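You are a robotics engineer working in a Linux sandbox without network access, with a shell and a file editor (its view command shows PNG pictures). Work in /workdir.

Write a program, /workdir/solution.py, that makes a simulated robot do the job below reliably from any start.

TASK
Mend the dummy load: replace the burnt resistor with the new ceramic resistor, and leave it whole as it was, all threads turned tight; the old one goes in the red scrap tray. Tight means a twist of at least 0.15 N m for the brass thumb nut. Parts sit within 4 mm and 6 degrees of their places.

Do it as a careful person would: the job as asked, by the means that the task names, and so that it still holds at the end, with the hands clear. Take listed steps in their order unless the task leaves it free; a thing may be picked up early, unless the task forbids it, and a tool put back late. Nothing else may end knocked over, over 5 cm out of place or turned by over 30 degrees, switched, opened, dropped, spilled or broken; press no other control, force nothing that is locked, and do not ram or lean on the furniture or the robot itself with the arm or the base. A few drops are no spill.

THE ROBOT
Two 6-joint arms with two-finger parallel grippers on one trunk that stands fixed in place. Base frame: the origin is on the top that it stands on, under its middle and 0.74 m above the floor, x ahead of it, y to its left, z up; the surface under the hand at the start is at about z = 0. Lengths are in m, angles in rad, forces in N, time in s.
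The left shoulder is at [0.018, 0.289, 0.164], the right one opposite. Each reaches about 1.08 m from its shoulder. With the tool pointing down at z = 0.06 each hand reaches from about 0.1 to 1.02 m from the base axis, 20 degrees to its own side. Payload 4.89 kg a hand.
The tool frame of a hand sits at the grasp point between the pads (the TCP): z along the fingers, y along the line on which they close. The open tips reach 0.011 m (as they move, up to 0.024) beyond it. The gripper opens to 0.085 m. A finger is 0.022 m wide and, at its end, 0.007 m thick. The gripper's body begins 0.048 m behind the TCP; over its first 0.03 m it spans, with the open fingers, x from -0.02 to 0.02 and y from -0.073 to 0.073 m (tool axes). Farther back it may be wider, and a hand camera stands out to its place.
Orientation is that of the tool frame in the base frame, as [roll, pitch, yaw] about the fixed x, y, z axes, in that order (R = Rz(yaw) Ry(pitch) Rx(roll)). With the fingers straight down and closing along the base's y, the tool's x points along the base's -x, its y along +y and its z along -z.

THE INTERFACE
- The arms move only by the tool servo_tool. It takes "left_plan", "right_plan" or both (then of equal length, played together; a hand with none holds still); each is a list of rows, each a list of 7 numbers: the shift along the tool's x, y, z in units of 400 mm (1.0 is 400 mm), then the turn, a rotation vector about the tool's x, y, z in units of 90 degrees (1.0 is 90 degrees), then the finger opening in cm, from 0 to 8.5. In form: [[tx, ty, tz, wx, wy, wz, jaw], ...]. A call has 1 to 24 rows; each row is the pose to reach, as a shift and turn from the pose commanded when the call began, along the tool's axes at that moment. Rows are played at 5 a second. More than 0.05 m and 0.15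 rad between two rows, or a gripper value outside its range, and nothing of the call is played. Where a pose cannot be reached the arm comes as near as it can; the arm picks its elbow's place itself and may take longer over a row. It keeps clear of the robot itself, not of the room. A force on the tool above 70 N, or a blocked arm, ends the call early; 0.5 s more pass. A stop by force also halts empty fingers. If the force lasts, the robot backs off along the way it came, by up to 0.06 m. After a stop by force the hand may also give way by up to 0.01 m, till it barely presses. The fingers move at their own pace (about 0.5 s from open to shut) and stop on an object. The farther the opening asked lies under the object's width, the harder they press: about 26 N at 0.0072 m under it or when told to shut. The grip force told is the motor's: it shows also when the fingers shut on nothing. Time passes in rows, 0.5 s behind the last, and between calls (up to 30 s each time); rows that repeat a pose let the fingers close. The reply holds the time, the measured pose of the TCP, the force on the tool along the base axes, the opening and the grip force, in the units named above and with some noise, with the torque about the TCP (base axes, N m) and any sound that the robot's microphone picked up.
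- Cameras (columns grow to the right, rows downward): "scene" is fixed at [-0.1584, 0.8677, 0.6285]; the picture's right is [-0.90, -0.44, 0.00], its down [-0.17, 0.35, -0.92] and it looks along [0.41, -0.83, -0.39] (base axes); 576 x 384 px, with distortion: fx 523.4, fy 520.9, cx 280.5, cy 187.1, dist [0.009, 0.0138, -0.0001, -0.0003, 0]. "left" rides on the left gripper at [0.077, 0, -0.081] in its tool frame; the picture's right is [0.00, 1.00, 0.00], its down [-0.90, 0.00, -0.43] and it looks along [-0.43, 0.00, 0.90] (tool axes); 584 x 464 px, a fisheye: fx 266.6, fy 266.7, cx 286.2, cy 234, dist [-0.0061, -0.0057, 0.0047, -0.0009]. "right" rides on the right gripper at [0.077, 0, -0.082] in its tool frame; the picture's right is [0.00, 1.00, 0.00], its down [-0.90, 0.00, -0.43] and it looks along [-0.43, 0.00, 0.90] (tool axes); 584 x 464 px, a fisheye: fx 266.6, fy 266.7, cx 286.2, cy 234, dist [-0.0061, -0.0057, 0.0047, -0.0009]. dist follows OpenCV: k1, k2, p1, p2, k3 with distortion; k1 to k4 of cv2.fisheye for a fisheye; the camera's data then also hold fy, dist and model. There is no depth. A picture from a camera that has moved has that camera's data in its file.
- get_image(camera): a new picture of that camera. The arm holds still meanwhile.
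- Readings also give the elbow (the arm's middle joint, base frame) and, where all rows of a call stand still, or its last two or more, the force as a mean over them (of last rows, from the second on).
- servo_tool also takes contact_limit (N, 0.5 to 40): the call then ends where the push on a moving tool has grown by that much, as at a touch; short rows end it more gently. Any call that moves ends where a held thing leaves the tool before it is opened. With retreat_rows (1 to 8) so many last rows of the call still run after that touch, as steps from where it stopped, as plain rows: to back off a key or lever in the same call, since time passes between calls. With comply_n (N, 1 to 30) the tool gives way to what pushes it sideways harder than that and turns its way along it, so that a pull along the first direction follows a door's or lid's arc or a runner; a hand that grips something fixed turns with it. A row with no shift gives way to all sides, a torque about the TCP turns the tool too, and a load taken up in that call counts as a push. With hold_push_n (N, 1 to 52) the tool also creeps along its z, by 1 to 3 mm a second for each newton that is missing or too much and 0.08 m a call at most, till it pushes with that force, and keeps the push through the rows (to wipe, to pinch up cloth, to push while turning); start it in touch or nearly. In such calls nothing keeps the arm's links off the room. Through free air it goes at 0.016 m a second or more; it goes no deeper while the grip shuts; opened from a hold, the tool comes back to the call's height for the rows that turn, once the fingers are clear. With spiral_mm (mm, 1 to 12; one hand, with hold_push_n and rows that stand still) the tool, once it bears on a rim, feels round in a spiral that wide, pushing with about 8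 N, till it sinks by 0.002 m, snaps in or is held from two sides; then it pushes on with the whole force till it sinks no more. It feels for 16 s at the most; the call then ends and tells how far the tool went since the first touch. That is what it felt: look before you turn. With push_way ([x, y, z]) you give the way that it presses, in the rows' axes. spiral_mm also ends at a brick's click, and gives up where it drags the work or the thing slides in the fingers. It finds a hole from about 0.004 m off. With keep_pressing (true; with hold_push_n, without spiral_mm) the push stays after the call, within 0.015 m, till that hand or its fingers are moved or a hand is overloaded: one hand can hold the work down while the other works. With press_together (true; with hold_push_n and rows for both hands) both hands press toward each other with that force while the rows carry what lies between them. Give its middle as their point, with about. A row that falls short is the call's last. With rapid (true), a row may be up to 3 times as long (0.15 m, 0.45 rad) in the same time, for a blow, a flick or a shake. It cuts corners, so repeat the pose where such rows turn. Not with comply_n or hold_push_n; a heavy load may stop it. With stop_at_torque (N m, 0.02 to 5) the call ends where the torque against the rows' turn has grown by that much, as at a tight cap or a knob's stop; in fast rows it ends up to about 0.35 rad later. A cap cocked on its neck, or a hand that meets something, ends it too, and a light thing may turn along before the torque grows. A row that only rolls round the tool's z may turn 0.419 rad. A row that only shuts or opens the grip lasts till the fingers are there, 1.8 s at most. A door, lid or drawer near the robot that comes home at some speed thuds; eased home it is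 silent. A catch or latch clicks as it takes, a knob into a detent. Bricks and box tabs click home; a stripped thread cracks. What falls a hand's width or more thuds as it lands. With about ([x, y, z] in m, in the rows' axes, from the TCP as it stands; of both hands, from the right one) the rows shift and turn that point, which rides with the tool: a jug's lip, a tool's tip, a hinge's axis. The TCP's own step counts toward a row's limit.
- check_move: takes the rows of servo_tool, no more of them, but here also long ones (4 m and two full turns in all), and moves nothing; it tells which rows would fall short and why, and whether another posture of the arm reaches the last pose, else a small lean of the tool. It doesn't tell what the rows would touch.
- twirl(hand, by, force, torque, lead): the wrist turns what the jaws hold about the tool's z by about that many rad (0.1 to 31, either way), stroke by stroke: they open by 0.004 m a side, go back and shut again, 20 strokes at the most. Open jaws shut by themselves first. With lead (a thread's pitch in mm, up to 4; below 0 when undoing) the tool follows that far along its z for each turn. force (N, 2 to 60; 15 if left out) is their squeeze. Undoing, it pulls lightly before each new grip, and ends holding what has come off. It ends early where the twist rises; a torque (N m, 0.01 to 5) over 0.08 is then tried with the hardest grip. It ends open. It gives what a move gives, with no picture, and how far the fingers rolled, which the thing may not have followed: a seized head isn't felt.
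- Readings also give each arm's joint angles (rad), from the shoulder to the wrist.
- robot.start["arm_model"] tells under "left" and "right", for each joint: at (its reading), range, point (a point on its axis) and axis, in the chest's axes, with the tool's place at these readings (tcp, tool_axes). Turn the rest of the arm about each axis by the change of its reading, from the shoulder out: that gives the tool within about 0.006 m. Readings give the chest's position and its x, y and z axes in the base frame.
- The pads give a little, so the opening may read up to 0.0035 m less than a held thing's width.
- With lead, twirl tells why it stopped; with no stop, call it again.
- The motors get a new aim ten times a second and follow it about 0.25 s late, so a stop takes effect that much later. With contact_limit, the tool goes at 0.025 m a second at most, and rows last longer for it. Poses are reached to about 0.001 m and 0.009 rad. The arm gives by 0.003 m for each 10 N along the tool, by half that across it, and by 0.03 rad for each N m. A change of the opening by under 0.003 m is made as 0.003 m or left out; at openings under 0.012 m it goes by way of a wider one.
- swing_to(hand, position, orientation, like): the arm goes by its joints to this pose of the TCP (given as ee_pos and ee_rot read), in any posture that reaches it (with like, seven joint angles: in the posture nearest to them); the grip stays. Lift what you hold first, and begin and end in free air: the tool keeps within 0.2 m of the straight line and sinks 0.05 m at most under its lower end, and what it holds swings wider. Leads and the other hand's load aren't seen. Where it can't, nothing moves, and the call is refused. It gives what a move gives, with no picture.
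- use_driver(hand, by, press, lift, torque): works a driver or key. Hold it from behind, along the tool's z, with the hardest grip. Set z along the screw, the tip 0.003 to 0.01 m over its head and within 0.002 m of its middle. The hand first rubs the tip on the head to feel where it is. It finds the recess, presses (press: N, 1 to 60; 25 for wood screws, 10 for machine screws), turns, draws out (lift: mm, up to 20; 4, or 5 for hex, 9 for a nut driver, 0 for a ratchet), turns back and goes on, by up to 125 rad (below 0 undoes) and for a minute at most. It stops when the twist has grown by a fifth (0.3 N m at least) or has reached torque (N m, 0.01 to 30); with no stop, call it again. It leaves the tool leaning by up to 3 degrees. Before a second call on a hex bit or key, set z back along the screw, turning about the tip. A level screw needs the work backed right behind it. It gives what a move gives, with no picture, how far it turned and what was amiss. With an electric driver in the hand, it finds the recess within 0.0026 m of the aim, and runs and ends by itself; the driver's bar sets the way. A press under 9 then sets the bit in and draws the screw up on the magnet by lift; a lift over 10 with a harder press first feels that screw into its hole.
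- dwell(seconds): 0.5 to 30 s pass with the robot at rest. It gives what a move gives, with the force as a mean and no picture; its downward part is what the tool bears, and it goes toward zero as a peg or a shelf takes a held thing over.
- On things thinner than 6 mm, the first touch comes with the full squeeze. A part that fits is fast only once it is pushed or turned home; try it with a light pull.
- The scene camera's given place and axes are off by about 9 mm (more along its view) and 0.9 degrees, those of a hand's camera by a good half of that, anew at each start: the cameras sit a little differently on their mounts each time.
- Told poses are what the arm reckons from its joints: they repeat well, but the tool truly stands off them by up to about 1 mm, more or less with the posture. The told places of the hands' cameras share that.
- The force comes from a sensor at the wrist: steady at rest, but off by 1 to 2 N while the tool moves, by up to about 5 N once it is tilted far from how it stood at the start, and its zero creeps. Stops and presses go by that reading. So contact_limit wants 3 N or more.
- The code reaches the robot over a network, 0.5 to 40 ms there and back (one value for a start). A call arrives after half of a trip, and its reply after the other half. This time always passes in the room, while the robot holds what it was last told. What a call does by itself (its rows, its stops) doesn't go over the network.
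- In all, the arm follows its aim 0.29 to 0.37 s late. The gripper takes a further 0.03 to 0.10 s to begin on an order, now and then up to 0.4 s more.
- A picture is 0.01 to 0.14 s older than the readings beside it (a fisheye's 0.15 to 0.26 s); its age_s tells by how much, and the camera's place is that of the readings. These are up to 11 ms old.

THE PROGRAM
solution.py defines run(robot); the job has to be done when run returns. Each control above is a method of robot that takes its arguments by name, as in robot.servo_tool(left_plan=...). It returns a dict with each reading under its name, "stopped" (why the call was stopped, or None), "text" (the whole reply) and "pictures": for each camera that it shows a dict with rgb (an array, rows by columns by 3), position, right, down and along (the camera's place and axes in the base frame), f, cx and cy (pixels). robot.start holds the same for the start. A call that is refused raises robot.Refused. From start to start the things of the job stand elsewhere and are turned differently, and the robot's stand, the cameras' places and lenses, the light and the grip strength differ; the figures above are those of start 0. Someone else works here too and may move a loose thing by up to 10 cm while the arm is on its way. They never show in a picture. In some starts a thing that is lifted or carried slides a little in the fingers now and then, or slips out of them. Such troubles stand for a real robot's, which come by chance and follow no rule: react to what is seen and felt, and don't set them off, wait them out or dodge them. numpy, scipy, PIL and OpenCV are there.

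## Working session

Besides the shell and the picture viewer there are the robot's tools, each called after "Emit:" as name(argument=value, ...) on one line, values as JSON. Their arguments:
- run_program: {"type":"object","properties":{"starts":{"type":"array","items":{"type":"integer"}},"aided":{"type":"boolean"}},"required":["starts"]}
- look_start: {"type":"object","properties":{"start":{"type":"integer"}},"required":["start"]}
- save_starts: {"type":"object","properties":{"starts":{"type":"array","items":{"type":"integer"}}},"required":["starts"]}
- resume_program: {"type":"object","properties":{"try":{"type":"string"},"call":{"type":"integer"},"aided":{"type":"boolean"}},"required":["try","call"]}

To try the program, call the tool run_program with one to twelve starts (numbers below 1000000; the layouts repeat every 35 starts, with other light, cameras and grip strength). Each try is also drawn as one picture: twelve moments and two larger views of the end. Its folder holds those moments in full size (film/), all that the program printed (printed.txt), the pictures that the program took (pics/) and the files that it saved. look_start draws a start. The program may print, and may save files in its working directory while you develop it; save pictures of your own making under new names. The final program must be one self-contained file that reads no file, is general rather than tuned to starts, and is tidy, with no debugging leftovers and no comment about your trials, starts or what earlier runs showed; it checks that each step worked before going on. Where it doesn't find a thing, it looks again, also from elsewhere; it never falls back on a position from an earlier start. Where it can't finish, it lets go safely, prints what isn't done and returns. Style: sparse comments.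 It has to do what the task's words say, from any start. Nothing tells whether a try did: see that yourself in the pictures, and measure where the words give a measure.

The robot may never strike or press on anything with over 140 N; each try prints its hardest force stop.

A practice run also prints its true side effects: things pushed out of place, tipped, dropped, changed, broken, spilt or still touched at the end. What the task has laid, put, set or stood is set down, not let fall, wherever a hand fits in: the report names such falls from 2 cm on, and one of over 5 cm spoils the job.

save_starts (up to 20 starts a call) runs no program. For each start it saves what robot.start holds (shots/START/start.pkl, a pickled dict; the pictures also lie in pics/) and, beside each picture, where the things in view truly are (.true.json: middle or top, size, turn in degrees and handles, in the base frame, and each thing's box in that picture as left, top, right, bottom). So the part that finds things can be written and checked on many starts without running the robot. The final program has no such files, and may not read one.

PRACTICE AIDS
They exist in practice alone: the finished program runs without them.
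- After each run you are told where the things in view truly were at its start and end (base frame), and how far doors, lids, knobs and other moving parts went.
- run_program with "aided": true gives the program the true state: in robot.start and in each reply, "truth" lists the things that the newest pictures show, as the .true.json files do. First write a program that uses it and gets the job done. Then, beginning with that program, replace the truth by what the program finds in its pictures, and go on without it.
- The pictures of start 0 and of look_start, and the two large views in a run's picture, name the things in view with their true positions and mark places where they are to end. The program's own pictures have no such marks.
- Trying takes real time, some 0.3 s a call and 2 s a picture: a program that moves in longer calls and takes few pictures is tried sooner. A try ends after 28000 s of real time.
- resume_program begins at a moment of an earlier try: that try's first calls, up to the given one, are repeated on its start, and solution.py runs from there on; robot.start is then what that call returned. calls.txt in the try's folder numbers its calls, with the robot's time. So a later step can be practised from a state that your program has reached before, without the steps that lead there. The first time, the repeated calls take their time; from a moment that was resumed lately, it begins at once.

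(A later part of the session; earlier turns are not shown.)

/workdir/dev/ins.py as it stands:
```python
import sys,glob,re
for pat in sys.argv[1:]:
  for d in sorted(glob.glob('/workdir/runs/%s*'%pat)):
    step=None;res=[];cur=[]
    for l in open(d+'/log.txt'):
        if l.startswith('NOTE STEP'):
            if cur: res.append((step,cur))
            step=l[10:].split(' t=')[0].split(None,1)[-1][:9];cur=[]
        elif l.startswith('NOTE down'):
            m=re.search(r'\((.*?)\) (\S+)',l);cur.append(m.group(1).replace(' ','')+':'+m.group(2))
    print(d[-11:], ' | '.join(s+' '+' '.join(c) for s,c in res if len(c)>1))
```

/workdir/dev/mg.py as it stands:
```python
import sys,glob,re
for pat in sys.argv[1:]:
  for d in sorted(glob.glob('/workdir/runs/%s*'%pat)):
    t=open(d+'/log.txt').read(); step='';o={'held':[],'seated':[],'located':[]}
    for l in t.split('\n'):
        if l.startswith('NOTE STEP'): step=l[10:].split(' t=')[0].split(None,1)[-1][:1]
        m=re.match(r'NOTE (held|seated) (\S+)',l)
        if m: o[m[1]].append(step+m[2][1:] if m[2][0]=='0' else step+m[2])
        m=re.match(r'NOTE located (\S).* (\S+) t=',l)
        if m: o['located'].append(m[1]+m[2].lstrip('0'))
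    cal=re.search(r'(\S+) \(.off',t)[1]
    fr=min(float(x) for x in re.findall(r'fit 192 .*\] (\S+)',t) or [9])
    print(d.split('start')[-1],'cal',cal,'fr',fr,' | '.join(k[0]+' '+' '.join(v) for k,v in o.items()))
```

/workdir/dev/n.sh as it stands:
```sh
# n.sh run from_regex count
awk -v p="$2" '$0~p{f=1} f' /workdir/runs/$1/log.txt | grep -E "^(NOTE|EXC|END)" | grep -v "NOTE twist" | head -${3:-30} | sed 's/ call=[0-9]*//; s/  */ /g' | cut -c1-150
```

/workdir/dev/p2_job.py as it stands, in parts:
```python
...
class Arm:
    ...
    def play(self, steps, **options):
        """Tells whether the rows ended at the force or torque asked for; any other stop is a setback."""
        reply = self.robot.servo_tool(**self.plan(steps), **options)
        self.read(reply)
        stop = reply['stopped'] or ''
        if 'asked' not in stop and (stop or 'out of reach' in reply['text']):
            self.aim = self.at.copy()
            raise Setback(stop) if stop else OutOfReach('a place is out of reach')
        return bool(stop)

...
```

Emit:
run_program(starts=[59,60,61,62,63,64,65,66,67,68,69,1042])

```text
start 59: the program ran to its end; ended at 1025 s after 768 calls; force stops 0; side effects: none; picture: runs/037_start59/film.png
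truly, at the start (base frame, m): ceramic resistor middle [0.405, -0.029, 0.019], turned -164.0 degrees; grey vented hood middle [0.28, 0.08, 0.057], turned -90.0 degrees; brass thumb nut middle [0.28, 0.144, 0.079], turned -90.0 degrees; brass thumb nut middle [0.28, 0.016, 0.079], turned -90.0 degrees; red scrap tray top [0.205, -0.135, 0.014], turned -90.0 degrees; dummy load leaflet middle [0.543, 0.065, 0.133], turned -91.0 degrees; finned heat sink middle [0.28, 0.071, 0.049], turned -90.0 degrees; red scrap tray middle [0.205, -0.135, 0.022], turned -90.0 degrees; green job board middle [0.27, 0.08, 0.012], turned -90.0 degrees
truly, at the end (base frame, m): ceramic resistor middle [0.28, 0.042, 0.051], turned -90.0 degrees; grey vented hood middle [0.28, 0.08, 0.057], turned -90.0 degrees; brass thumb nut middle [0.28, 0.144, 0.079], turned -149.0 degrees; brass thumb nut middle [0.28, 0.016, 0.079], turned -109.0 degrees; burnt resistor middle [0.206, -0.134, 0.023], turned -180.0 degrees; red scrap tray top [0.205, -0.135, 0.014], turned -90.0 degrees; finned heat sink middle [0.279, 0.071, 0.049], turned -90.0 degrees; green job board middle [0.27, 0.08, 0.012], turned -90.0 degrees; dummy load leaflet middle [0.543, 0.065, 0.133], turned -91.0 degrees; red scrap tray middle [0.205, -0.135, 0.022], turned -90.0 degrees
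Setback: stopped in row 6 (right hand): the held thing left the tool; the commanded pose is now the measured one.
Setback: stopped in row 7 (right hand): the held thing left the tool; the commanded pose is now the measured one.
The dummy load is mended.

start 60: the program ran to its end; ended at 868 s after 652 calls; force stops 0; side effects: none; picture: runs/037_start60/film.png
truly, at the start (base frame, m): ceramic resistor middle [0.396, -0.075, 0.019], turned 24.0 degrees; grey vented hood middle [0.28, 0.08, 0.057], turned -90.0 degrees; brass thumb nut middle [0.28, 0.144, 0.079], turned -90.0 degrees; brass thumb nut middle [0.28, 0.016, 0.079], turned -90.0 degrees; red scrap tray top [0.205, -0.135, 0.014], turned -90.0 degrees; dummy load leaflet middle [0.54, 0.214, 0.133], turned -92.0 degrees; finned heat sink middle [0.28, 0.071, 0.049], turned -90.0 degrees; green job board middle [0.27, 0.08, 0.012], turned -90.0 degrees; red scrap tray middle [0.205, -0.135, 0.022], turned -90.0 degrees
truly, at the end (base frame, m): ceramic resistor middle [0.277, 0.042, 0.051], turned -90.0 degrees; grey vented hood middle [0.278, 0.08, 0.057], turned -90.0 degrees; brass thumb nut middle [0.278, 0.144, 0.079], turned -112.0 degrees; brass thumb nut middle [0.278, 0.016, 0.079], turned -87.0 degrees; burnt resistor middle [0.204, -0.134, 0.023], turned 180.0 degrees; red scrap tray top [0.205, -0.135, 0.014], turned -90.0 degrees; finned heat sink middle [0.278, 0.071, 0.049], turned -90.0 degrees; green job board middle [0.27, 0.08, 0.012], turned -90.0 degrees; dummy load leaflet middle [0.54, 0.214, 0.133], turned -92.0 degrees; red scrap tray middle [0.205, -0.135, 0.022], turned -90.0 degrees
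The dummy load is mended.

start 61: the program ran to its end; ended at 889 s after 658 calls; force stops 0; side effects: none; picture: runs/037_start61/film.png
truly, at the start (base frame, m): ceramic resistor middle [0.389, -0.038, 0.019], turned 177.0 degrees; grey vented hood middle [0.28, 0.08, 0.057], turned -90.0 degrees; brass thumb nut middle [0.28, 0.144, 0.079], turned -90.0 degrees; brass thumb nut middle [0.28, 0.016, 0.079], turned -90.0 degrees; red scrap tray top [0.205, -0.135, 0.014], turned -90.0 degrees; dummy load leaflet middle [0.533, 0.12, 0.133], turned -89.0 degrees; finned heat sink middle [0.28, 0.071, 0.049], turned -90.0 degrees; red scrap tray middle [0.205, -0.135, 0.022], turned -90.0 degrees
truly, at the end (base frame, m): ceramic resistor middle [0.279, 0.041, 0.051], turned -90.0 degrees; grey vented hood middle [0.278, 0.079, 0.057], turned -90.0 degrees; brass thumb nut middle [0.279, 0.143, 0.079], turned -152.0 degrees; brass thumb nut middle [0.279, 0.015, 0.079], turned -113.0 degrees; burnt resistor middle [0.205, -0.136, 0.023], turned -180.0 degrees; red scrap tray top [0.205, -0.135, 0.014], turned -90.0 degrees; finned heat sink middle [0.279, 0.07, 0.049], turned -90.0 degrees; green job board middle [0.27, 0.08, 0.012], turned -90.0 degrees; dummy load leaflet middle [0.533, 0.12, 0.133], turned -89.0 degrees; red scrap tray middle [0.205, -0.135, 0.022], turned -90.0 degrees
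Setback: the left thumb nut was not between the fingers.
The dummy load is mended.

start 62: the program ran to its end; ended at 898 s after 659 calls; force stops 0; side effects: none; picture: runs/037_start62/film.png
truly, at the start (base frame, m): ceramic resistor middle [0.411, 0.028, 0.019], turned -96.0 degrees; grey vented hood middle [0.33, 0.13, 0.057], turned -90.0 degrees; brass thumb nut middle [0.33, 0.194, 0.079], turned -90.0 degrees; brass thumb nut middle [0.33, 0.066, 0.079], turned -90.0 degrees; red scrap tray top [0.255, -0.085, 0.014], turned -90.0 degrees; dummy load leaflet middle [0.584, 0.095, 0.133], turned -90.0 degrees; red scrap tray middle [0.255, -0.085, 0.022], turned -90.0 degrees; finned heat sink middle [0.329, 0.121, 0.049], turned -90.0 degrees; green job board middle [0.32, 0.13, 0.012], turned -90.0 degrees
truly, at the end (base frame, m): ceramic resistor middle [0.33, 0.092, 0.051], turned -91.0 degrees; grey vented hood middle [0.331, 0.129, 0.057], turned -91.0 degrees; brass thumb nut middle [0.331, 0.193, 0.079], turned -109.0 degrees; brass thumb nut middle [0.329, 0.065, 0.079], turned -118.0 degrees; burnt resistor middle [0.256, -0.085, 0.023], turned 180.0 degrees; red scrap tray top [0.255, -0.085, 0.014], turned -90.0 degrees; finned heat sink middle [0.329, 0.12, 0.049], turned -91.0 degrees; green job board middle [0.32, 0.13, 0.012], turned -90.0 degrees; dummy load leaflet middle [0.584, 0.095, 0.133], turned -90.0 degrees; red scrap tray middle [0.255, -0.085, 0.022], turned -90.0 degrees
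The dummy load is mended.

start 63: the program ran to its end; ended at 853 s after 660 calls; force stops 0; side effects: none; picture: runs/037_start63/film.png
truly, at the start (base frame, m): ceramic resistor middle [0.383, -0.121, 0.019], turned -147.0 degrees; grey vented hood middle [0.28, 0.08, 0.057], turned -90.0 degrees; brass thumb nut middle [0.28, 0.144, 0.079], turned -90.0 degrees; brass thumb nut middle [0.28, 0.016, 0.079], turned -90.0 degrees; red scrap tray top [0.205, -0.135, 0.014], turned -90.0 degrees; dummy load leaflet middle [0.529, 0.119, 0.133], turned -89.0 degrees; finned heat sink middle [0.28, 0.071, 0.049], turned -90.0 degrees; green job board middle [0.27, 0.08, 0.012], turned -90.0 degrees; red scrap tray middle [0.205, -0.135, 0.022], turned -90.0 degrees; duster middle [0.252, 0.551, 0.018], its own corners [[0.182, 0.526, 0.001], [0.13, 0.578, 0.007], [0.4, 0.556, 0.001], [0.278, 0.436, 0.001]], 28% lying open
truly, at the end (base frame, m): ceramic resistor middle [0.278, 0.041, 0.051], turned -90.0 degrees; grey vented hood middle [0.278, 0.08, 0.057], turned -91.0 degrees; brass thumb nut middle [0.279, 0.144, 0.079], turned -107.0 degrees; brass thumb nut middle [0.278, 0.016, 0.079], turned -98.0 degrees; burnt resistor middle [0.205, -0.135, 0.023], turned -180.0 degrees; red scrap tray top [0.205, -0.135, 0.014], turned -90.0 degrees; finned heat sink middle [0.278, 0.071, 0.049], turned -91.0 degrees; dummy load leaflet middle [0.529, 0.119, 0.133], turned -89.0 degrees; green job board middle [0.27, 0.08, 0.012], turned -90.0 degrees; red scrap tray middle [0.205, -0.135, 0.022], turned -90.0 degrees
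The dummy load is mended.

start 64: the program ran to its end; ended at 960 s after 736 calls; force stops 0; side effects: none; picture: runs/037_start64/film.png
truly, at the start (base frame, m): ceramic resistor middle [0.34, 0.153, 0.019], turned 68.0 degrees; grey vented hood middle [0.33, 0.03, 0.057], turned -90.0 degrees; brass thumb nut middle [0.33, 0.094, 0.079], turned -90.0 degrees; brass thumb nut middle [0.33, -0.034, 0.079], turned -90.0 degrees; red scrap tray top [0.255, -0.185, 0.014], turned -90.0 degrees; dummy load leaflet middle [0.584, 0.027, 0.133], turned -87.0 degrees; red scrap tray middle [0.255, -0.185, 0.022], turned -90.0 degrees; finned heat sink middle [0.33, 0.021, 0.049], turned -90.0 degrees
truly, at the end (base frame, m): ceramic resistor middle [0.328, -0.009, 0.051], turned -91.0 degrees; grey vented hood middle [0.328, 0.029, 0.057], turned -91.0 degrees; brass thumb nut middle [0.329, 0.093, 0.079], turned -111.0 degrees; brass thumb nut middle [0.328, -0.035, 0.079], turned -108.0 degrees; burnt resistor middle [0.255, -0.185, 0.023], turned -180.0 degrees; red scrap tray top [0.255, -0.185, 0.014], turned -90.0 degrees; finned heat sink middle [0.328, 0.02, 0.049], turned -91.0 degrees; green job board middle [0.32, 0.03, 0.012], turned -90.0 degrees; dummy load leaflet middle [0.584, 0.027, 0.133], turned -87.0 degrees; red scrap tray middle [0.255, -0.185, 0.022], turned -90.0 degrees
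Setback: stopped in row 1 (right hand): the held thing left the tool; the commanded pose is now the measured one.
Setback: stopped in row 4 (right hand): the held thing left the tool; the commanded pose is now the measured one.
The dummy load is mended.

start 65: the program ran to its end; ended at 986 s after 759 calls; force stops 0; side effects: none; picture: runs/037_start65/film.png
truly, at the start (base frame, m): ceramic resistor middle [0.459, -0.023, 0.019], turned 4.0 degrees; grey vented hood middle [0.38, -0.02, 0.057], turned -90.0 degrees; brass thumb nut middle [0.38, 0.044, 0.079], turned -90.0 degrees; brass thumb nut middle [0.38, -0.084, 0.079], turned -90.0 degrees; red scrap tray top [0.305, -0.235, 0.014], turned -90.0 degrees; dummy load leaflet middle [0.629, -0.003, 0.133], turned -91.0 degrees; finned heat sink middle [0.38, -0.029, 0.049], turned -90.0 degrees; green job board middle [0.37, -0.02, 0.012], turned -90.0 degrees
truly, at the end (base frame, m): ceramic resistor middle [0.38, -0.057, 0.051], turned -90.0 degrees; grey vented hood middle [0.381, -0.02, 0.057], turned -90.0 degrees; brass thumb nut middle [0.38, 0.045, 0.079], turned -92.0 degrees; brass thumb nut middle [0.38, -0.083, 0.079], turned -90.0 degrees; burnt resistor middle [0.307, -0.234, 0.023], turned -179.0 degrees; red scrap tray top [0.306, -0.234, 0.014], turned -90.0 degrees; finned heat sink middle [0.379, -0.028, 0.049], turned -90.0 degrees; dummy load leaflet middle [0.629, -0.003, 0.133], turned -91.0 degrees; green job board middle [0.371, -0.019, 0.012], turned -90.0 degrees; red scrap tray middle [0.306, -0.234, 0.022], turned -90.0 degrees
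The dummy load is mended.

start 66: the program ran to its end; ended at 1013 s after 756 calls; force stops 0; side effects: none; picture: runs/037_start66/film.png
truly, at the start (base frame, m): ceramic resistor middle [0.408, 0.256, 0.019], turned 151.0 degrees; grey vented hood middle [0.33, 0.18, 0.057], turned -90.0 degrees; brass thumb nut middle [0.33, 0.244, 0.079], turned -90.0 degrees; brass thumb nut middle [0.33, 0.116, 0.079], turned -90.0 degrees; red scrap tray top [0.255, -0.035, 0.014], turned -90.0 degrees; dummy load leaflet middle [0.598, 0.103, 0.133], turned -91.0 degrees; red scrap tray middle [0.255, -0.035, 0.022], turned -90.0 degrees; finned heat sink middle [0.33, 0.171, 0.049], turned -90.0 degrees; green job board middle [0.32, 0.18, 0.012], turned -90.0 degrees; duster middle [0.302, 0.651, 0.018], its own corners [[0.232, 0.626, 0.001], [0.18, 0.678, 0.007], [0.45, 0.656, 0.001], [0.328, 0.536, 0.001]], 28% lying open
truly, at the end (base frame, m): ceramic resistor middle [0.328, 0.142, 0.051], turned -90.0 degrees; grey vented hood middle [0.328, 0.18, 0.057], turned -91.0 degrees; brass thumb nut middle [0.329, 0.244, 0.079], turned -115.0 degrees; brass thumb nut middle [0.327, 0.116, 0.079], turned -108.0 degrees; burnt resistor middle [0.256, -0.035, 0.023], turned -180.0 degrees; red scrap tray top [0.255, -0.035, 0.014], turned -90.0 degrees; finned heat sink middle [0.328, 0.171, 0.049], turned -91.0 degrees; green job board middle [0.32, 0.18, 0.012], turned -90.0 degrees; dummy load leaflet middle [0.598, 0.103, 0.133], turned -91.0 degrees; red scrap tray middle [0.255, -0.035, 0.022], turned -90.0 degrees
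Setback: stopped in row 7 (right hand): the held thing left the tool; the commanded pose is now the measured one.
The dummy load is mended.

start 67: the program ran to its end; ended at 919 s after 679 calls; force stops 0; side effects: none; picture: runs/037_start67/film.png
truly, at the start (base frame, m): ceramic resistor middle [0.494, -0.042, 0.019], turned -143.0 degrees; grey vented hood middle [0.38, 0.08, 0.057], turned -90.0 degrees; brass thumb nut middle [0.38, 0.144, 0.079], turned -90.0 degrees; brass thumb nut middle [0.38, 0.016, 0.079], turned -90.0 degrees; red scrap tray top [0.305, -0.135, 0.014], turned -90.0 degrees; dummy load leaflet middle [0.634, 0.024, 0.133], turned -89.0 degrees; red scrap tray middle [0.305, -0.135, 0.022], turned -90.0 degrees; finned heat sink middle [0.38, 0.071, 0.049], turned -90.0 degrees; green job board middle [0.37, 0.08, 0.012], turned -90.0 degrees
truly, at the end (base frame, m): ceramic resistor middle [0.38, 0.041, 0.051], turned -90.0 degrees; grey vented hood middle [0.38, 0.08, 0.057], turned -91.0 degrees; brass thumb nut middle [0.38, 0.144, 0.079], turned -107.0 degrees; brass thumb nut middle [0.379, 0.016, 0.079], turned -89.0 degrees; burnt resistor middle [0.306, -0.134, 0.023], turned -180.0 degrees; red scrap tray top [0.305, -0.135, 0.014], turned -90.0 degrees; finned heat sink middle [0.379, 0.071, 0.049], turned -90.0 degrees; green job board middle [0.37, 0.08, 0.012], turned -90.0 degrees; dummy load leaflet middle [0.634, 0.024, 0.133], turned -89.0 degrees; red scrap tray middle [0.305, -0.135, 0.022], turned -90.0 degrees
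Setback: stopped in row 4 (right hand): the held thing left the tool; the commanded pose is now the measured one.
The dummy load is mended.

start 68: the program ran to its end; ended at 1813 s after 1303 calls; force stops 0; side effects: none; picture: runs/037_start68/film.png
truly, at the start (base frame, m): ceramic resistor middle [0.365, 0.152, 0.019], turned 41.0 degrees; grey vented hood middle [0.28, 0.08, 0.057], turned -90.0 degrees; brass thumb nut middle [0.28, 0.144, 0.079], turned -90.0 degrees; brass thumb nut middle [0.28, 0.016, 0.079], turned -90.0 degrees; red scrap tray top [0.205, -0.135, 0.014], turned -90.0 degrees; dummy load leaflet middle [0.541, 0.036, 0.133], turned -88.0 degrees; duster middle [0.252, 0.551, 0.018], its own corners [[0.182, 0.526, 0.001], [0.13, 0.578, 0.007], [0.4, 0.556, 0.001], [0.278, 0.436, 0.001]], 28% lying open; finned heat sink middle [0.28, 0.071, 0.049], turned -90.0 degrees
truly, at the end (base frame, m): ceramic resistor middle [0.28, 0.042, 0.051], turned -91.0 degrees; grey vented hood middle [0.28, 0.079, 0.057], turned -91.0 degrees; brass thumb nut middle [0.281, 0.144, 0.079], turned -113.0 degrees; brass thumb nut middle [0.279, 0.016, 0.079], turned -114.0 degrees; burnt resistor middle [0.206, -0.135, 0.023], turned -180.0 degrees; red scrap tray top [0.206, -0.135, 0.014], turned -90.0 degrees; finned heat sink middle [0.279, 0.071, 0.049], turned -91.0 degrees; green job board middle [0.271, 0.08, 0.012], turned -90.0 degrees; dummy load leaflet middle [0.541, 0.036, 0.133], turned -88.0 degrees; red scrap tray middle [0.206, -0.135, 0.022], turned -90.0 degrees
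Setback: stopped in row 4 (right hand): the held thing left the tool; the commanded pose is now the measured one.
Setback: the clamp bar lies awkwardly.
Setback: the clamp bar lies awkwardly.
The dummy load is mended.

start 69: the program ran to its end; ended at 909 s after 651 calls; force stops 0; side effects: none; picture: runs/037_start69/film.png
truly, at the start (base frame, m): ceramic resistor middle [0.465, 0.238, 0.019], turned 178.0 degrees; grey vented hood middle [0.38, 0.18, 0.057], turned -90.0 degrees; brass thumb nut middle [0.38, 0.244, 0.079], turned -90.0 degrees; brass thumb nut middle [0.38, 0.116, 0.079], turned -90.0 degrees; red scrap tray top [0.305, -0.035, 0.014], turned -90.0 degrees; red scrap tray middle [0.305, -0.035, 0.022], turned -90.0 degrees; finned heat sink middle [0.38, 0.171, 0.049], turned -90.0 degrees; dummy load leaflet middle [0.633, 0.214, 0.133], turned -92.0 degrees; green job board middle [0.37, 0.18, 0.012], turned -90.0 degrees; duster middle [0.352, 0.651, 0.018], its own corners [[0.282, 0.626, 0.001], [0.23, 0.678, 0.007], [0.5, 0.656, 0.001], [0.378, 0.536, 0.001]], 28% lying open
truly, at the end (base frame, m): ceramic resistor middle [0.379, 0.142, 0.051], turned -91.0 degrees; grey vented hood middle [0.38, 0.18, 0.057], turned -90.0 degrees; brass thumb nut middle [0.38, 0.244, 0.079], turned -98.0 degrees; brass thumb nut middle [0.379, 0.116, 0.079], turned -114.0 degrees; burnt resistor middle [0.306, -0.035, 0.023], turned -180.0 degrees; red scrap tray top [0.305, -0.035, 0.014], turned -90.0 degrees; finned heat sink middle [0.379, 0.171, 0.049], turned -90.0 degrees; green job board middle [0.37, 0.18, 0.012], turned -90.0 degrees; dummy load leaflet middle [0.633, 0.214, 0.133], turned -92.0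 degrees; red scrap tray middle [0.305, -0.035, 0.022], turned -90.0 degrees
The dummy load is mended.

start 1042: the program ran to its end; ended at 906 s after 710 calls; force stops 0; side effects: none; picture: runs/037_start1042/film.png
truly, at the start (base frame, m): ceramic resistor middle [0.411, 0.028, 0.019], turned -96.0 degrees; grey vented hood middle [0.33, 0.13, 0.057], turned -90.0 degrees; brass thumb nut middle [0.33, 0.194, 0.079], turned -90.0 degrees; brass thumb nut middle [0.33, 0.066, 0.079], turned -90.0 degrees; red scrap tray top [0.255, -0.085, 0.014], turned -90.0 degrees; dummy load leaflet middle [0.584, 0.094, 0.133], turned -90.0 degrees; duster middle [0.302, 0.601, 0.018], its own corners [[0.232, 0.576, 0.001], [0.18, 0.628, 0.007], [0.45, 0.606, 0.001], [0.328, 0.486, 0.001]], 28% lying open; finned heat sink middle [0.33, 0.121, 0.049], turned -90.0 degrees
truly, at the end (base frame, m): ceramic resistor middle [0.329, 0.092, 0.051], turned -90.0 degrees; grey vented hood middle [0.329, 0.129, 0.057], turned -90.0 degrees; brass thumb nut middle [0.33, 0.194, 0.079], turned -115.0 degrees; brass thumb nut middle [0.33, 0.066, 0.079], turned -115.0 degrees; burnt resistor middle [0.257, -0.084, 0.023], turned -180.0 degrees; red scrap tray top [0.256, -0.085, 0.014], turned -90.0 degrees; finned heat sink middle [0.329, 0.121, 0.049], turned -90.0 degrees; green job board middle [0.321, 0.13, 0.012], turned -90.0 degrees; dummy load leaflet middle [0.584, 0.094, 0.133], turned -90.0 degrees; red scrap tray middle [0.256, -0.085, 0.022], turned -90.0 degrees
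The dummy load is mended.
```

```bash
cd /workdir; python dev/mg.py 037 | cut -d'|' -f1 | cut -c1-100; python dev/ins.py 037 | awk 'NF>1'; sh dev/n.sh 037_start68 "^EXC" 75 | grep -v posture | sed 's/NOTE //' | cut -c1-105
```

```text
1042 cal 1.0 fr 0.98 h n.89 c.90 c.84 c.81 h.82 h.86 r.88 l.83 
59 cal 1.0 fr 0.96 h n.97 c.87 c.93 h.69 h.83 r.89 r.91 l.81 
60 cal 1.0 fr 1.0 h n.86 c.89 c.92 h.70 h.82 r.90 l.79 
61 cal 1.0 fr 0.98 h n.95 c.86 c.87 h.77 h.83 r.95 l.84 
62 cal 1.0 fr 0.99 h n.89 c.84 c.86 h.77 h.84 r.84 r.87 l.78 
63 cal 1.0 fr 0.98 h n.94 c.75 c.80 h.66 h.82 r.85 l.82 
64 cal 1.0 fr 1.0 h n.95 c.89 c.87 h.85 h.85 h.91 r.84 l.78 
65 cal 1.0 fr 0.94 h n.75 n.72 n.72 n.70 n.72 n.73 n.73 n.73 n.70 n.73 c.69 c.63 c.65 c.64 c.68 c.70
66 cal 1.0 fr 0.99 h n.97 c.86 c.81 h.69 h.85 r.87 l.84 
67 cal 1.0 fr 0.96 h n.93 c.92 c.88 h.63 h.64 h.79 r.94 r.86 r.84 r.96 l.78 
68 cal 1.0 fr 1.0 h n.92 c.79 c.79 c.84 h.73 h.84 r.83 r.80 l.85 l.80 
69 cal 1.0 fr 1.0 h n.96 c.91 c.84 h.87 h.89 r1.00 l1.00 
037_start59 right thu 0,0:8.3 0,0:-0.5
037_start62 right thu 0,0:7.9 0,0:-0.2
037_start65 new resis 0,0:3.9 0,0:3.8 1,0:4.1 -1,0:4.2 0,1:4.7 0,-1:3.7 2,0:4.5 -2,0:3.5 1,1:4.8 -1,-1:-0.3 | clamp bar -1,-1:29.8 0,0:29.7 1,0:29.7 -1,0:28.6 0,1:30.9 0,-1:4.5 | right thu 0,-1:7.5 0,0:7.9 1,0:8.1 -1,0:-0.9
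037_start67 right thu 0,0:8.4 0,0:8.1 1,0:8.7 -1,0:-0.1
037_start68 right thu 0,0:8.4 0,0:0.2 | left thum 0,0:8.3 0,0:0.0
EXC Setback stopped in row 4 (right hand): the held thing left the tool; the commanded pose is now the me
located clamp bar 0.78 t=500 pic=50 [377.2 40.7 16.9 -90. 0. 90.8]
drag [1. 0. 0.] t=500 pic=50 [381.7 40.8 49.3 0. 0. 0. ]
located clamp bar 0.76 t=537 pic=55 [377.1 40.9 16.8 -90. -0. 90.7]
drag [1. 0. 0.] t=537 pic=55 [381.6 40.9 49.3 0. 0. 0. ]
located clamp bar 0.75 t=573 pic=60 [386.1 41.1 17. -90. -0. -89.2]
drag [1. 0. 0.] t=573 pic=60 [381.6 41. 49.3 0. 0. 0. ]
located clamp bar 0.75 t=610 pic=65 [377. 41. 16.7 90. 0. -89.2]
drag [1. 0. 0.] t=610 pic=65 [381.5 41.1 49.3 0. 0. 0. ]
located clamp bar 0.74 t=647 pic=70 [386.1 41.1 16.7 90. 0. 90.9]
drag [1. 0. 0.] t=647 pic=70 [381.6 41.1 49.3 0. 0. 0. ]
located clamp bar 0.75 t=685 pic=75 [386.1 40.9 16.8 90. 0. 90.8]
drag [1. 0. 0.] t=685 pic=75 [381.6 40.8 49.3 0. 0. 0. ]
located clamp bar 0.78 t=723 pic=80 [386.1 41.2 16.8 -90. 0. -89.2]
drag [1. 0. 0.] t=723 pic=80 [381.6 41.1 49.3 0. 0. 0. ]
located clamp bar 0.75 t=761 pic=85 [377.1 40.8 17. 90. 0. -89.2]
drag [1. 0. 0.] t=761 pic=85 [381.6 40.9 49.3 0. 0. 0. ]
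EXC Setback the clamp bar lies awkwardly
located clamp bar 0.79 t=803 pic=91 [386.1 41. 16.8 90. 0. 90.8]
drag [1. 0. 0.] t=803 pic=91 [381.6 40.9 49.3 0. 0. 0. ]
located clamp bar 0.79 t=841 pic=96 [386.2 41.1 16.4 -90. 0. -89.2]
drag [1. 0. 0.] t=841 pic=96 [381.7 41. 49.3 0. 0. 0. ]
located clamp bar 0.78 t=879 pic=101 [386. 41. 17.2 -90. 0. -89.2]
drag [1. 0. 0.] t=879 pic=101 [381.5 40.9 49.3 0. 0. 0. ]
located clamp bar 0.77 t=917 pic=106 [382.1 106.4 16.8 90. -0. 90.7]
drag [1. 0. 0.] t=917 pic=106 [377.6 106.4 49.3 0. 0. 0. ]
located clamp bar 0.78 t=955 pic=111 [373.1 106.3 16.8 -90. 0. 90.8]
drag [1. 0. 0.] t=955 pic=111 [377.6 106.4 49.3 0. 0. 0. ]
located clamp bar 0.78 t=993 pic=116 [373. 106.3 16.8 -90. 0. 90.9]
drag [1. 0. 0.] t=993 pic=116 [377.5 106.3 49.3 0. 0. 0. ]
located clamp bar 0.77 t=1031 pic=121 [382.1 106.1 17. -90. 0. -89.2]
drag [1. 0. 0.] t=1031 pic=121 [377.6 106. 49.3 0. 0. 0. ]
located clamp bar 0.78 t=1068 pic=126 [372.9 106.4 17.2 -90. 0. 90.8]
drag [1. 0. 0.] t=1068 pic=126 [377.4 106.5 49.3 0. 0. 0. ]
EXC Setback the clamp bar lies awkwardly
located clamp bar 0.78 t=1110 pic=132 [381.9 106.4 17.3 90. 0. 90.8]
drag [1. 0. 0.] t=1110 pic=132 [377.4 106.3 49.3 0. 0. 0. ]
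located clamp bar 0.78 t=1148 pic=137 [382.1 106.3 16.6 -90. -0. -89.2]
drag [1. 0. 0.] t=1148 pic=137 [377.6 106.2 49.3 0. 0. 0. ]
located clamp bar 0.77 t=1185 pic=142 [373.1 106.2 16.5 -90. -0. 90.9]
drag [1. 0. 0.] t=1185 pic=142 [377.6 106.2 49.3 0. 0. 0. ]
located clamp bar 0.79 t=1223 pic=147 [382. 106.3 16.7 90. 0. 90.8]
drag [1. 0. 0.] t=1223 pic=147 [377.5 106.3 49.3 0. 0. 0. ]
located clamp bar 0.78 t=1260 pic=152 [373. 106.4 16.8 90. 0. -89.3]
drag [1. 0. 0.] t=1260 pic=152 [377.5 106.4 49.3 0. 0. 0. ]
located clamp bar 0.78 t=1298 pic=157 [382. 106.3 17. -90. -0. -89.2]
drag [1. 0. 0.] t=1298 pic=157 [377.5 106.3 49.3 0. 0. 0. ]
located clamp bar 0.76 t=1335 pic=162 [381.9 106.7 16.6 90. 0. 90.8]
drag [1. 0. 0.] t=1335 pic=162 [377.4 106.6 49.3 0. 0. 0. ]
located clamp bar 0.78 t=1372 pic=167 [389.7 106.5 8.8 180. 0. -89.2]
held 0.79 t=1389 pic=168 [ 0.3 0.5 -17.9 -0. 0. 0.1]
```

```bash
cd /workdir && awk '/NOTE drag/{n++} n==1' runs/037_start68/log.txt | grep "^  \. " | head -7 | sed 's/  */ /g; s/servo_tool//' | cut -c1-170; echo; grep -h -c "NOTE drag" runs/02[6789]*/log.txt | tr '\n' ' '; echo; grep -E "'off'|fit 192" runs/037_start65/log.txt | sed 's/  */ /g' | cut -c1-190; sh dev/n.sh 037_start65 "STEP put_on new" 60 | grep -E "posture|held|seated" | awk '!/held/ || n++%4==0' | sed 's/NOTE //' | cut -c1-90
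```

```text
 . 359 t=504  12 [381.7 40.5 134.6] [3.14, 0.0, -3.14] F [0.2, 0.6, 0.2] M [-0.08, 0.05, 0.01] op 0.0 27.4 j7 0.719 
 . 360 t=509  17 {'contact_limit': 4} [381.7 41. 53.2] [3.141, 0.0, -3.142] F [0.1, 0.2, 0.2] M [-0.02, 0.02, 0.02] op 0.0 27.1 j7 0.721 
 . 361 t=511  14 {'contact_limit': 3} [381.3 40.9 49.6] [3.141, 0.0, -3.142] F [0.0, -0.1, 0.6] M [0.02, 0.02, 0.02] op 0.0 24.2 j7 0.721 stopped in row 7 (right hand): t
 . 362 t=513  9 {'contact_limit': 14} [416.6 40.4 49.6] [3.14, 0.0, -3.142] F [-0.3, 0.2, 0.0] M [-0.03, -0.03, 0.01] op 0.0 28.0 j7 0.679 
 . 364 t=514  4 [416.2 40.6 134.8] [3.14, 0.002, -3.142] F [0.1, -0.3, -0.1] M [0.04, 0.05, 0.01] op 0.0 28.0 j7 0.681 
 . 365 t=518  12 [381.6 118. 134.4] [-3.138, -0.003, -1.569] F [0.5, -0.8, -0.1] M [0.13, 0.08, 0.02] op 0.0852 0.1 j7 -0.754 
 . 366 t=519 dwell {'seconds': 0.5} [381.7 117.9 134.4] [-3.138, -0.003, -1.571] F [0.4, -1.0, -0.6] M [0.15, 0.06, 0.02] op 0.0852 0.1 j7 -0.752 

0 0 0 0 0 38 0 2 0 42 0 0 0 0 0 0 0 0 0 0 
 fit 240 [379.9 -19.7 72. 0. 0. 89.2] -> [379.8 -19.4 72.3 0. 0. 90.3] 1.0 ('off', array([ 5.3, 1. , -13. , 0.5, 0.8, -0.9]))
 fit 192 [379.6 -19.7 10.3 0. 0. 90.3] -> [379.5 -19.3 10.3 0. 0. 90.3] 0.94 
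 fit 192 [379.5 -19.3 10.3 0. 0. 90.3] -> [379.6 -19.7 10.3 0. 0. 90.3] 0.96 
 fit 192 [379.6 -19.7 10.3 0. 0. 90.3] -> [379.6 -19.8 10.3 0. 0. 90.4] 0.95 
 fit 192 [379.6 -19.8 10.3 0. 0. 90.4] -> [379.4 -19.5 10.3 0. 0. 90.3] 0.99 
 fit 192 [379.4 -19.5 10.3 0. 0. 90.3] -> [379.7 -19.3 10.3 0. 0. 90.3] 0.98 
 fit 192 [379.7 -19.3 10.3 0. 0. 90.3] -> [379.6 -19.2 10.3 0. 0. 90.3] 0.94 
posture t=406 pic=34 [ 459.5 -22.2 27.3 0. 0. -175.6]
held 0.75 t=427 pic=36 [ -0.1 -0. -11.8 -0. 0. -0. ]
held 0.72 t=452 pic=40 [ -0.1 0. -11.8 0. 0. -0. ]
held 0.70 t=477 pic=44 [ -0.1 0. -11.8 0. 0. 0. ]
seated 0.89 t=496 pic=46 
posture t=518 pic=52 [ 477.8 -140.3 19.3 0. 0. 90.8]
held 0.65 t=544 pic=55 [ 0.1 0.7 -14.5 0. 0. 0.6]
held 0.68 t=575 pic=59 [ 0.1 0.8 -12.1 0. 0. 0.6]
seated 0.80 t=591 pic=61 [ 0.3 -0.2 0. 0. 0. -0.2]
posture t=607 pic=67 [379.3 164.8 40.3 0. 0. 30.8]
seated 0.61 t=639 pic=70 [-0.7 -0.4 -0.2 -0.4 0.7 0.1]
posture t=655 pic=76 [277.4 -83.1 24.3 0. 0. 74.2]
held 0.80 t=670 pic=77 [ -0.1 0.4 -11.3 -0. 0. -0. ]
```

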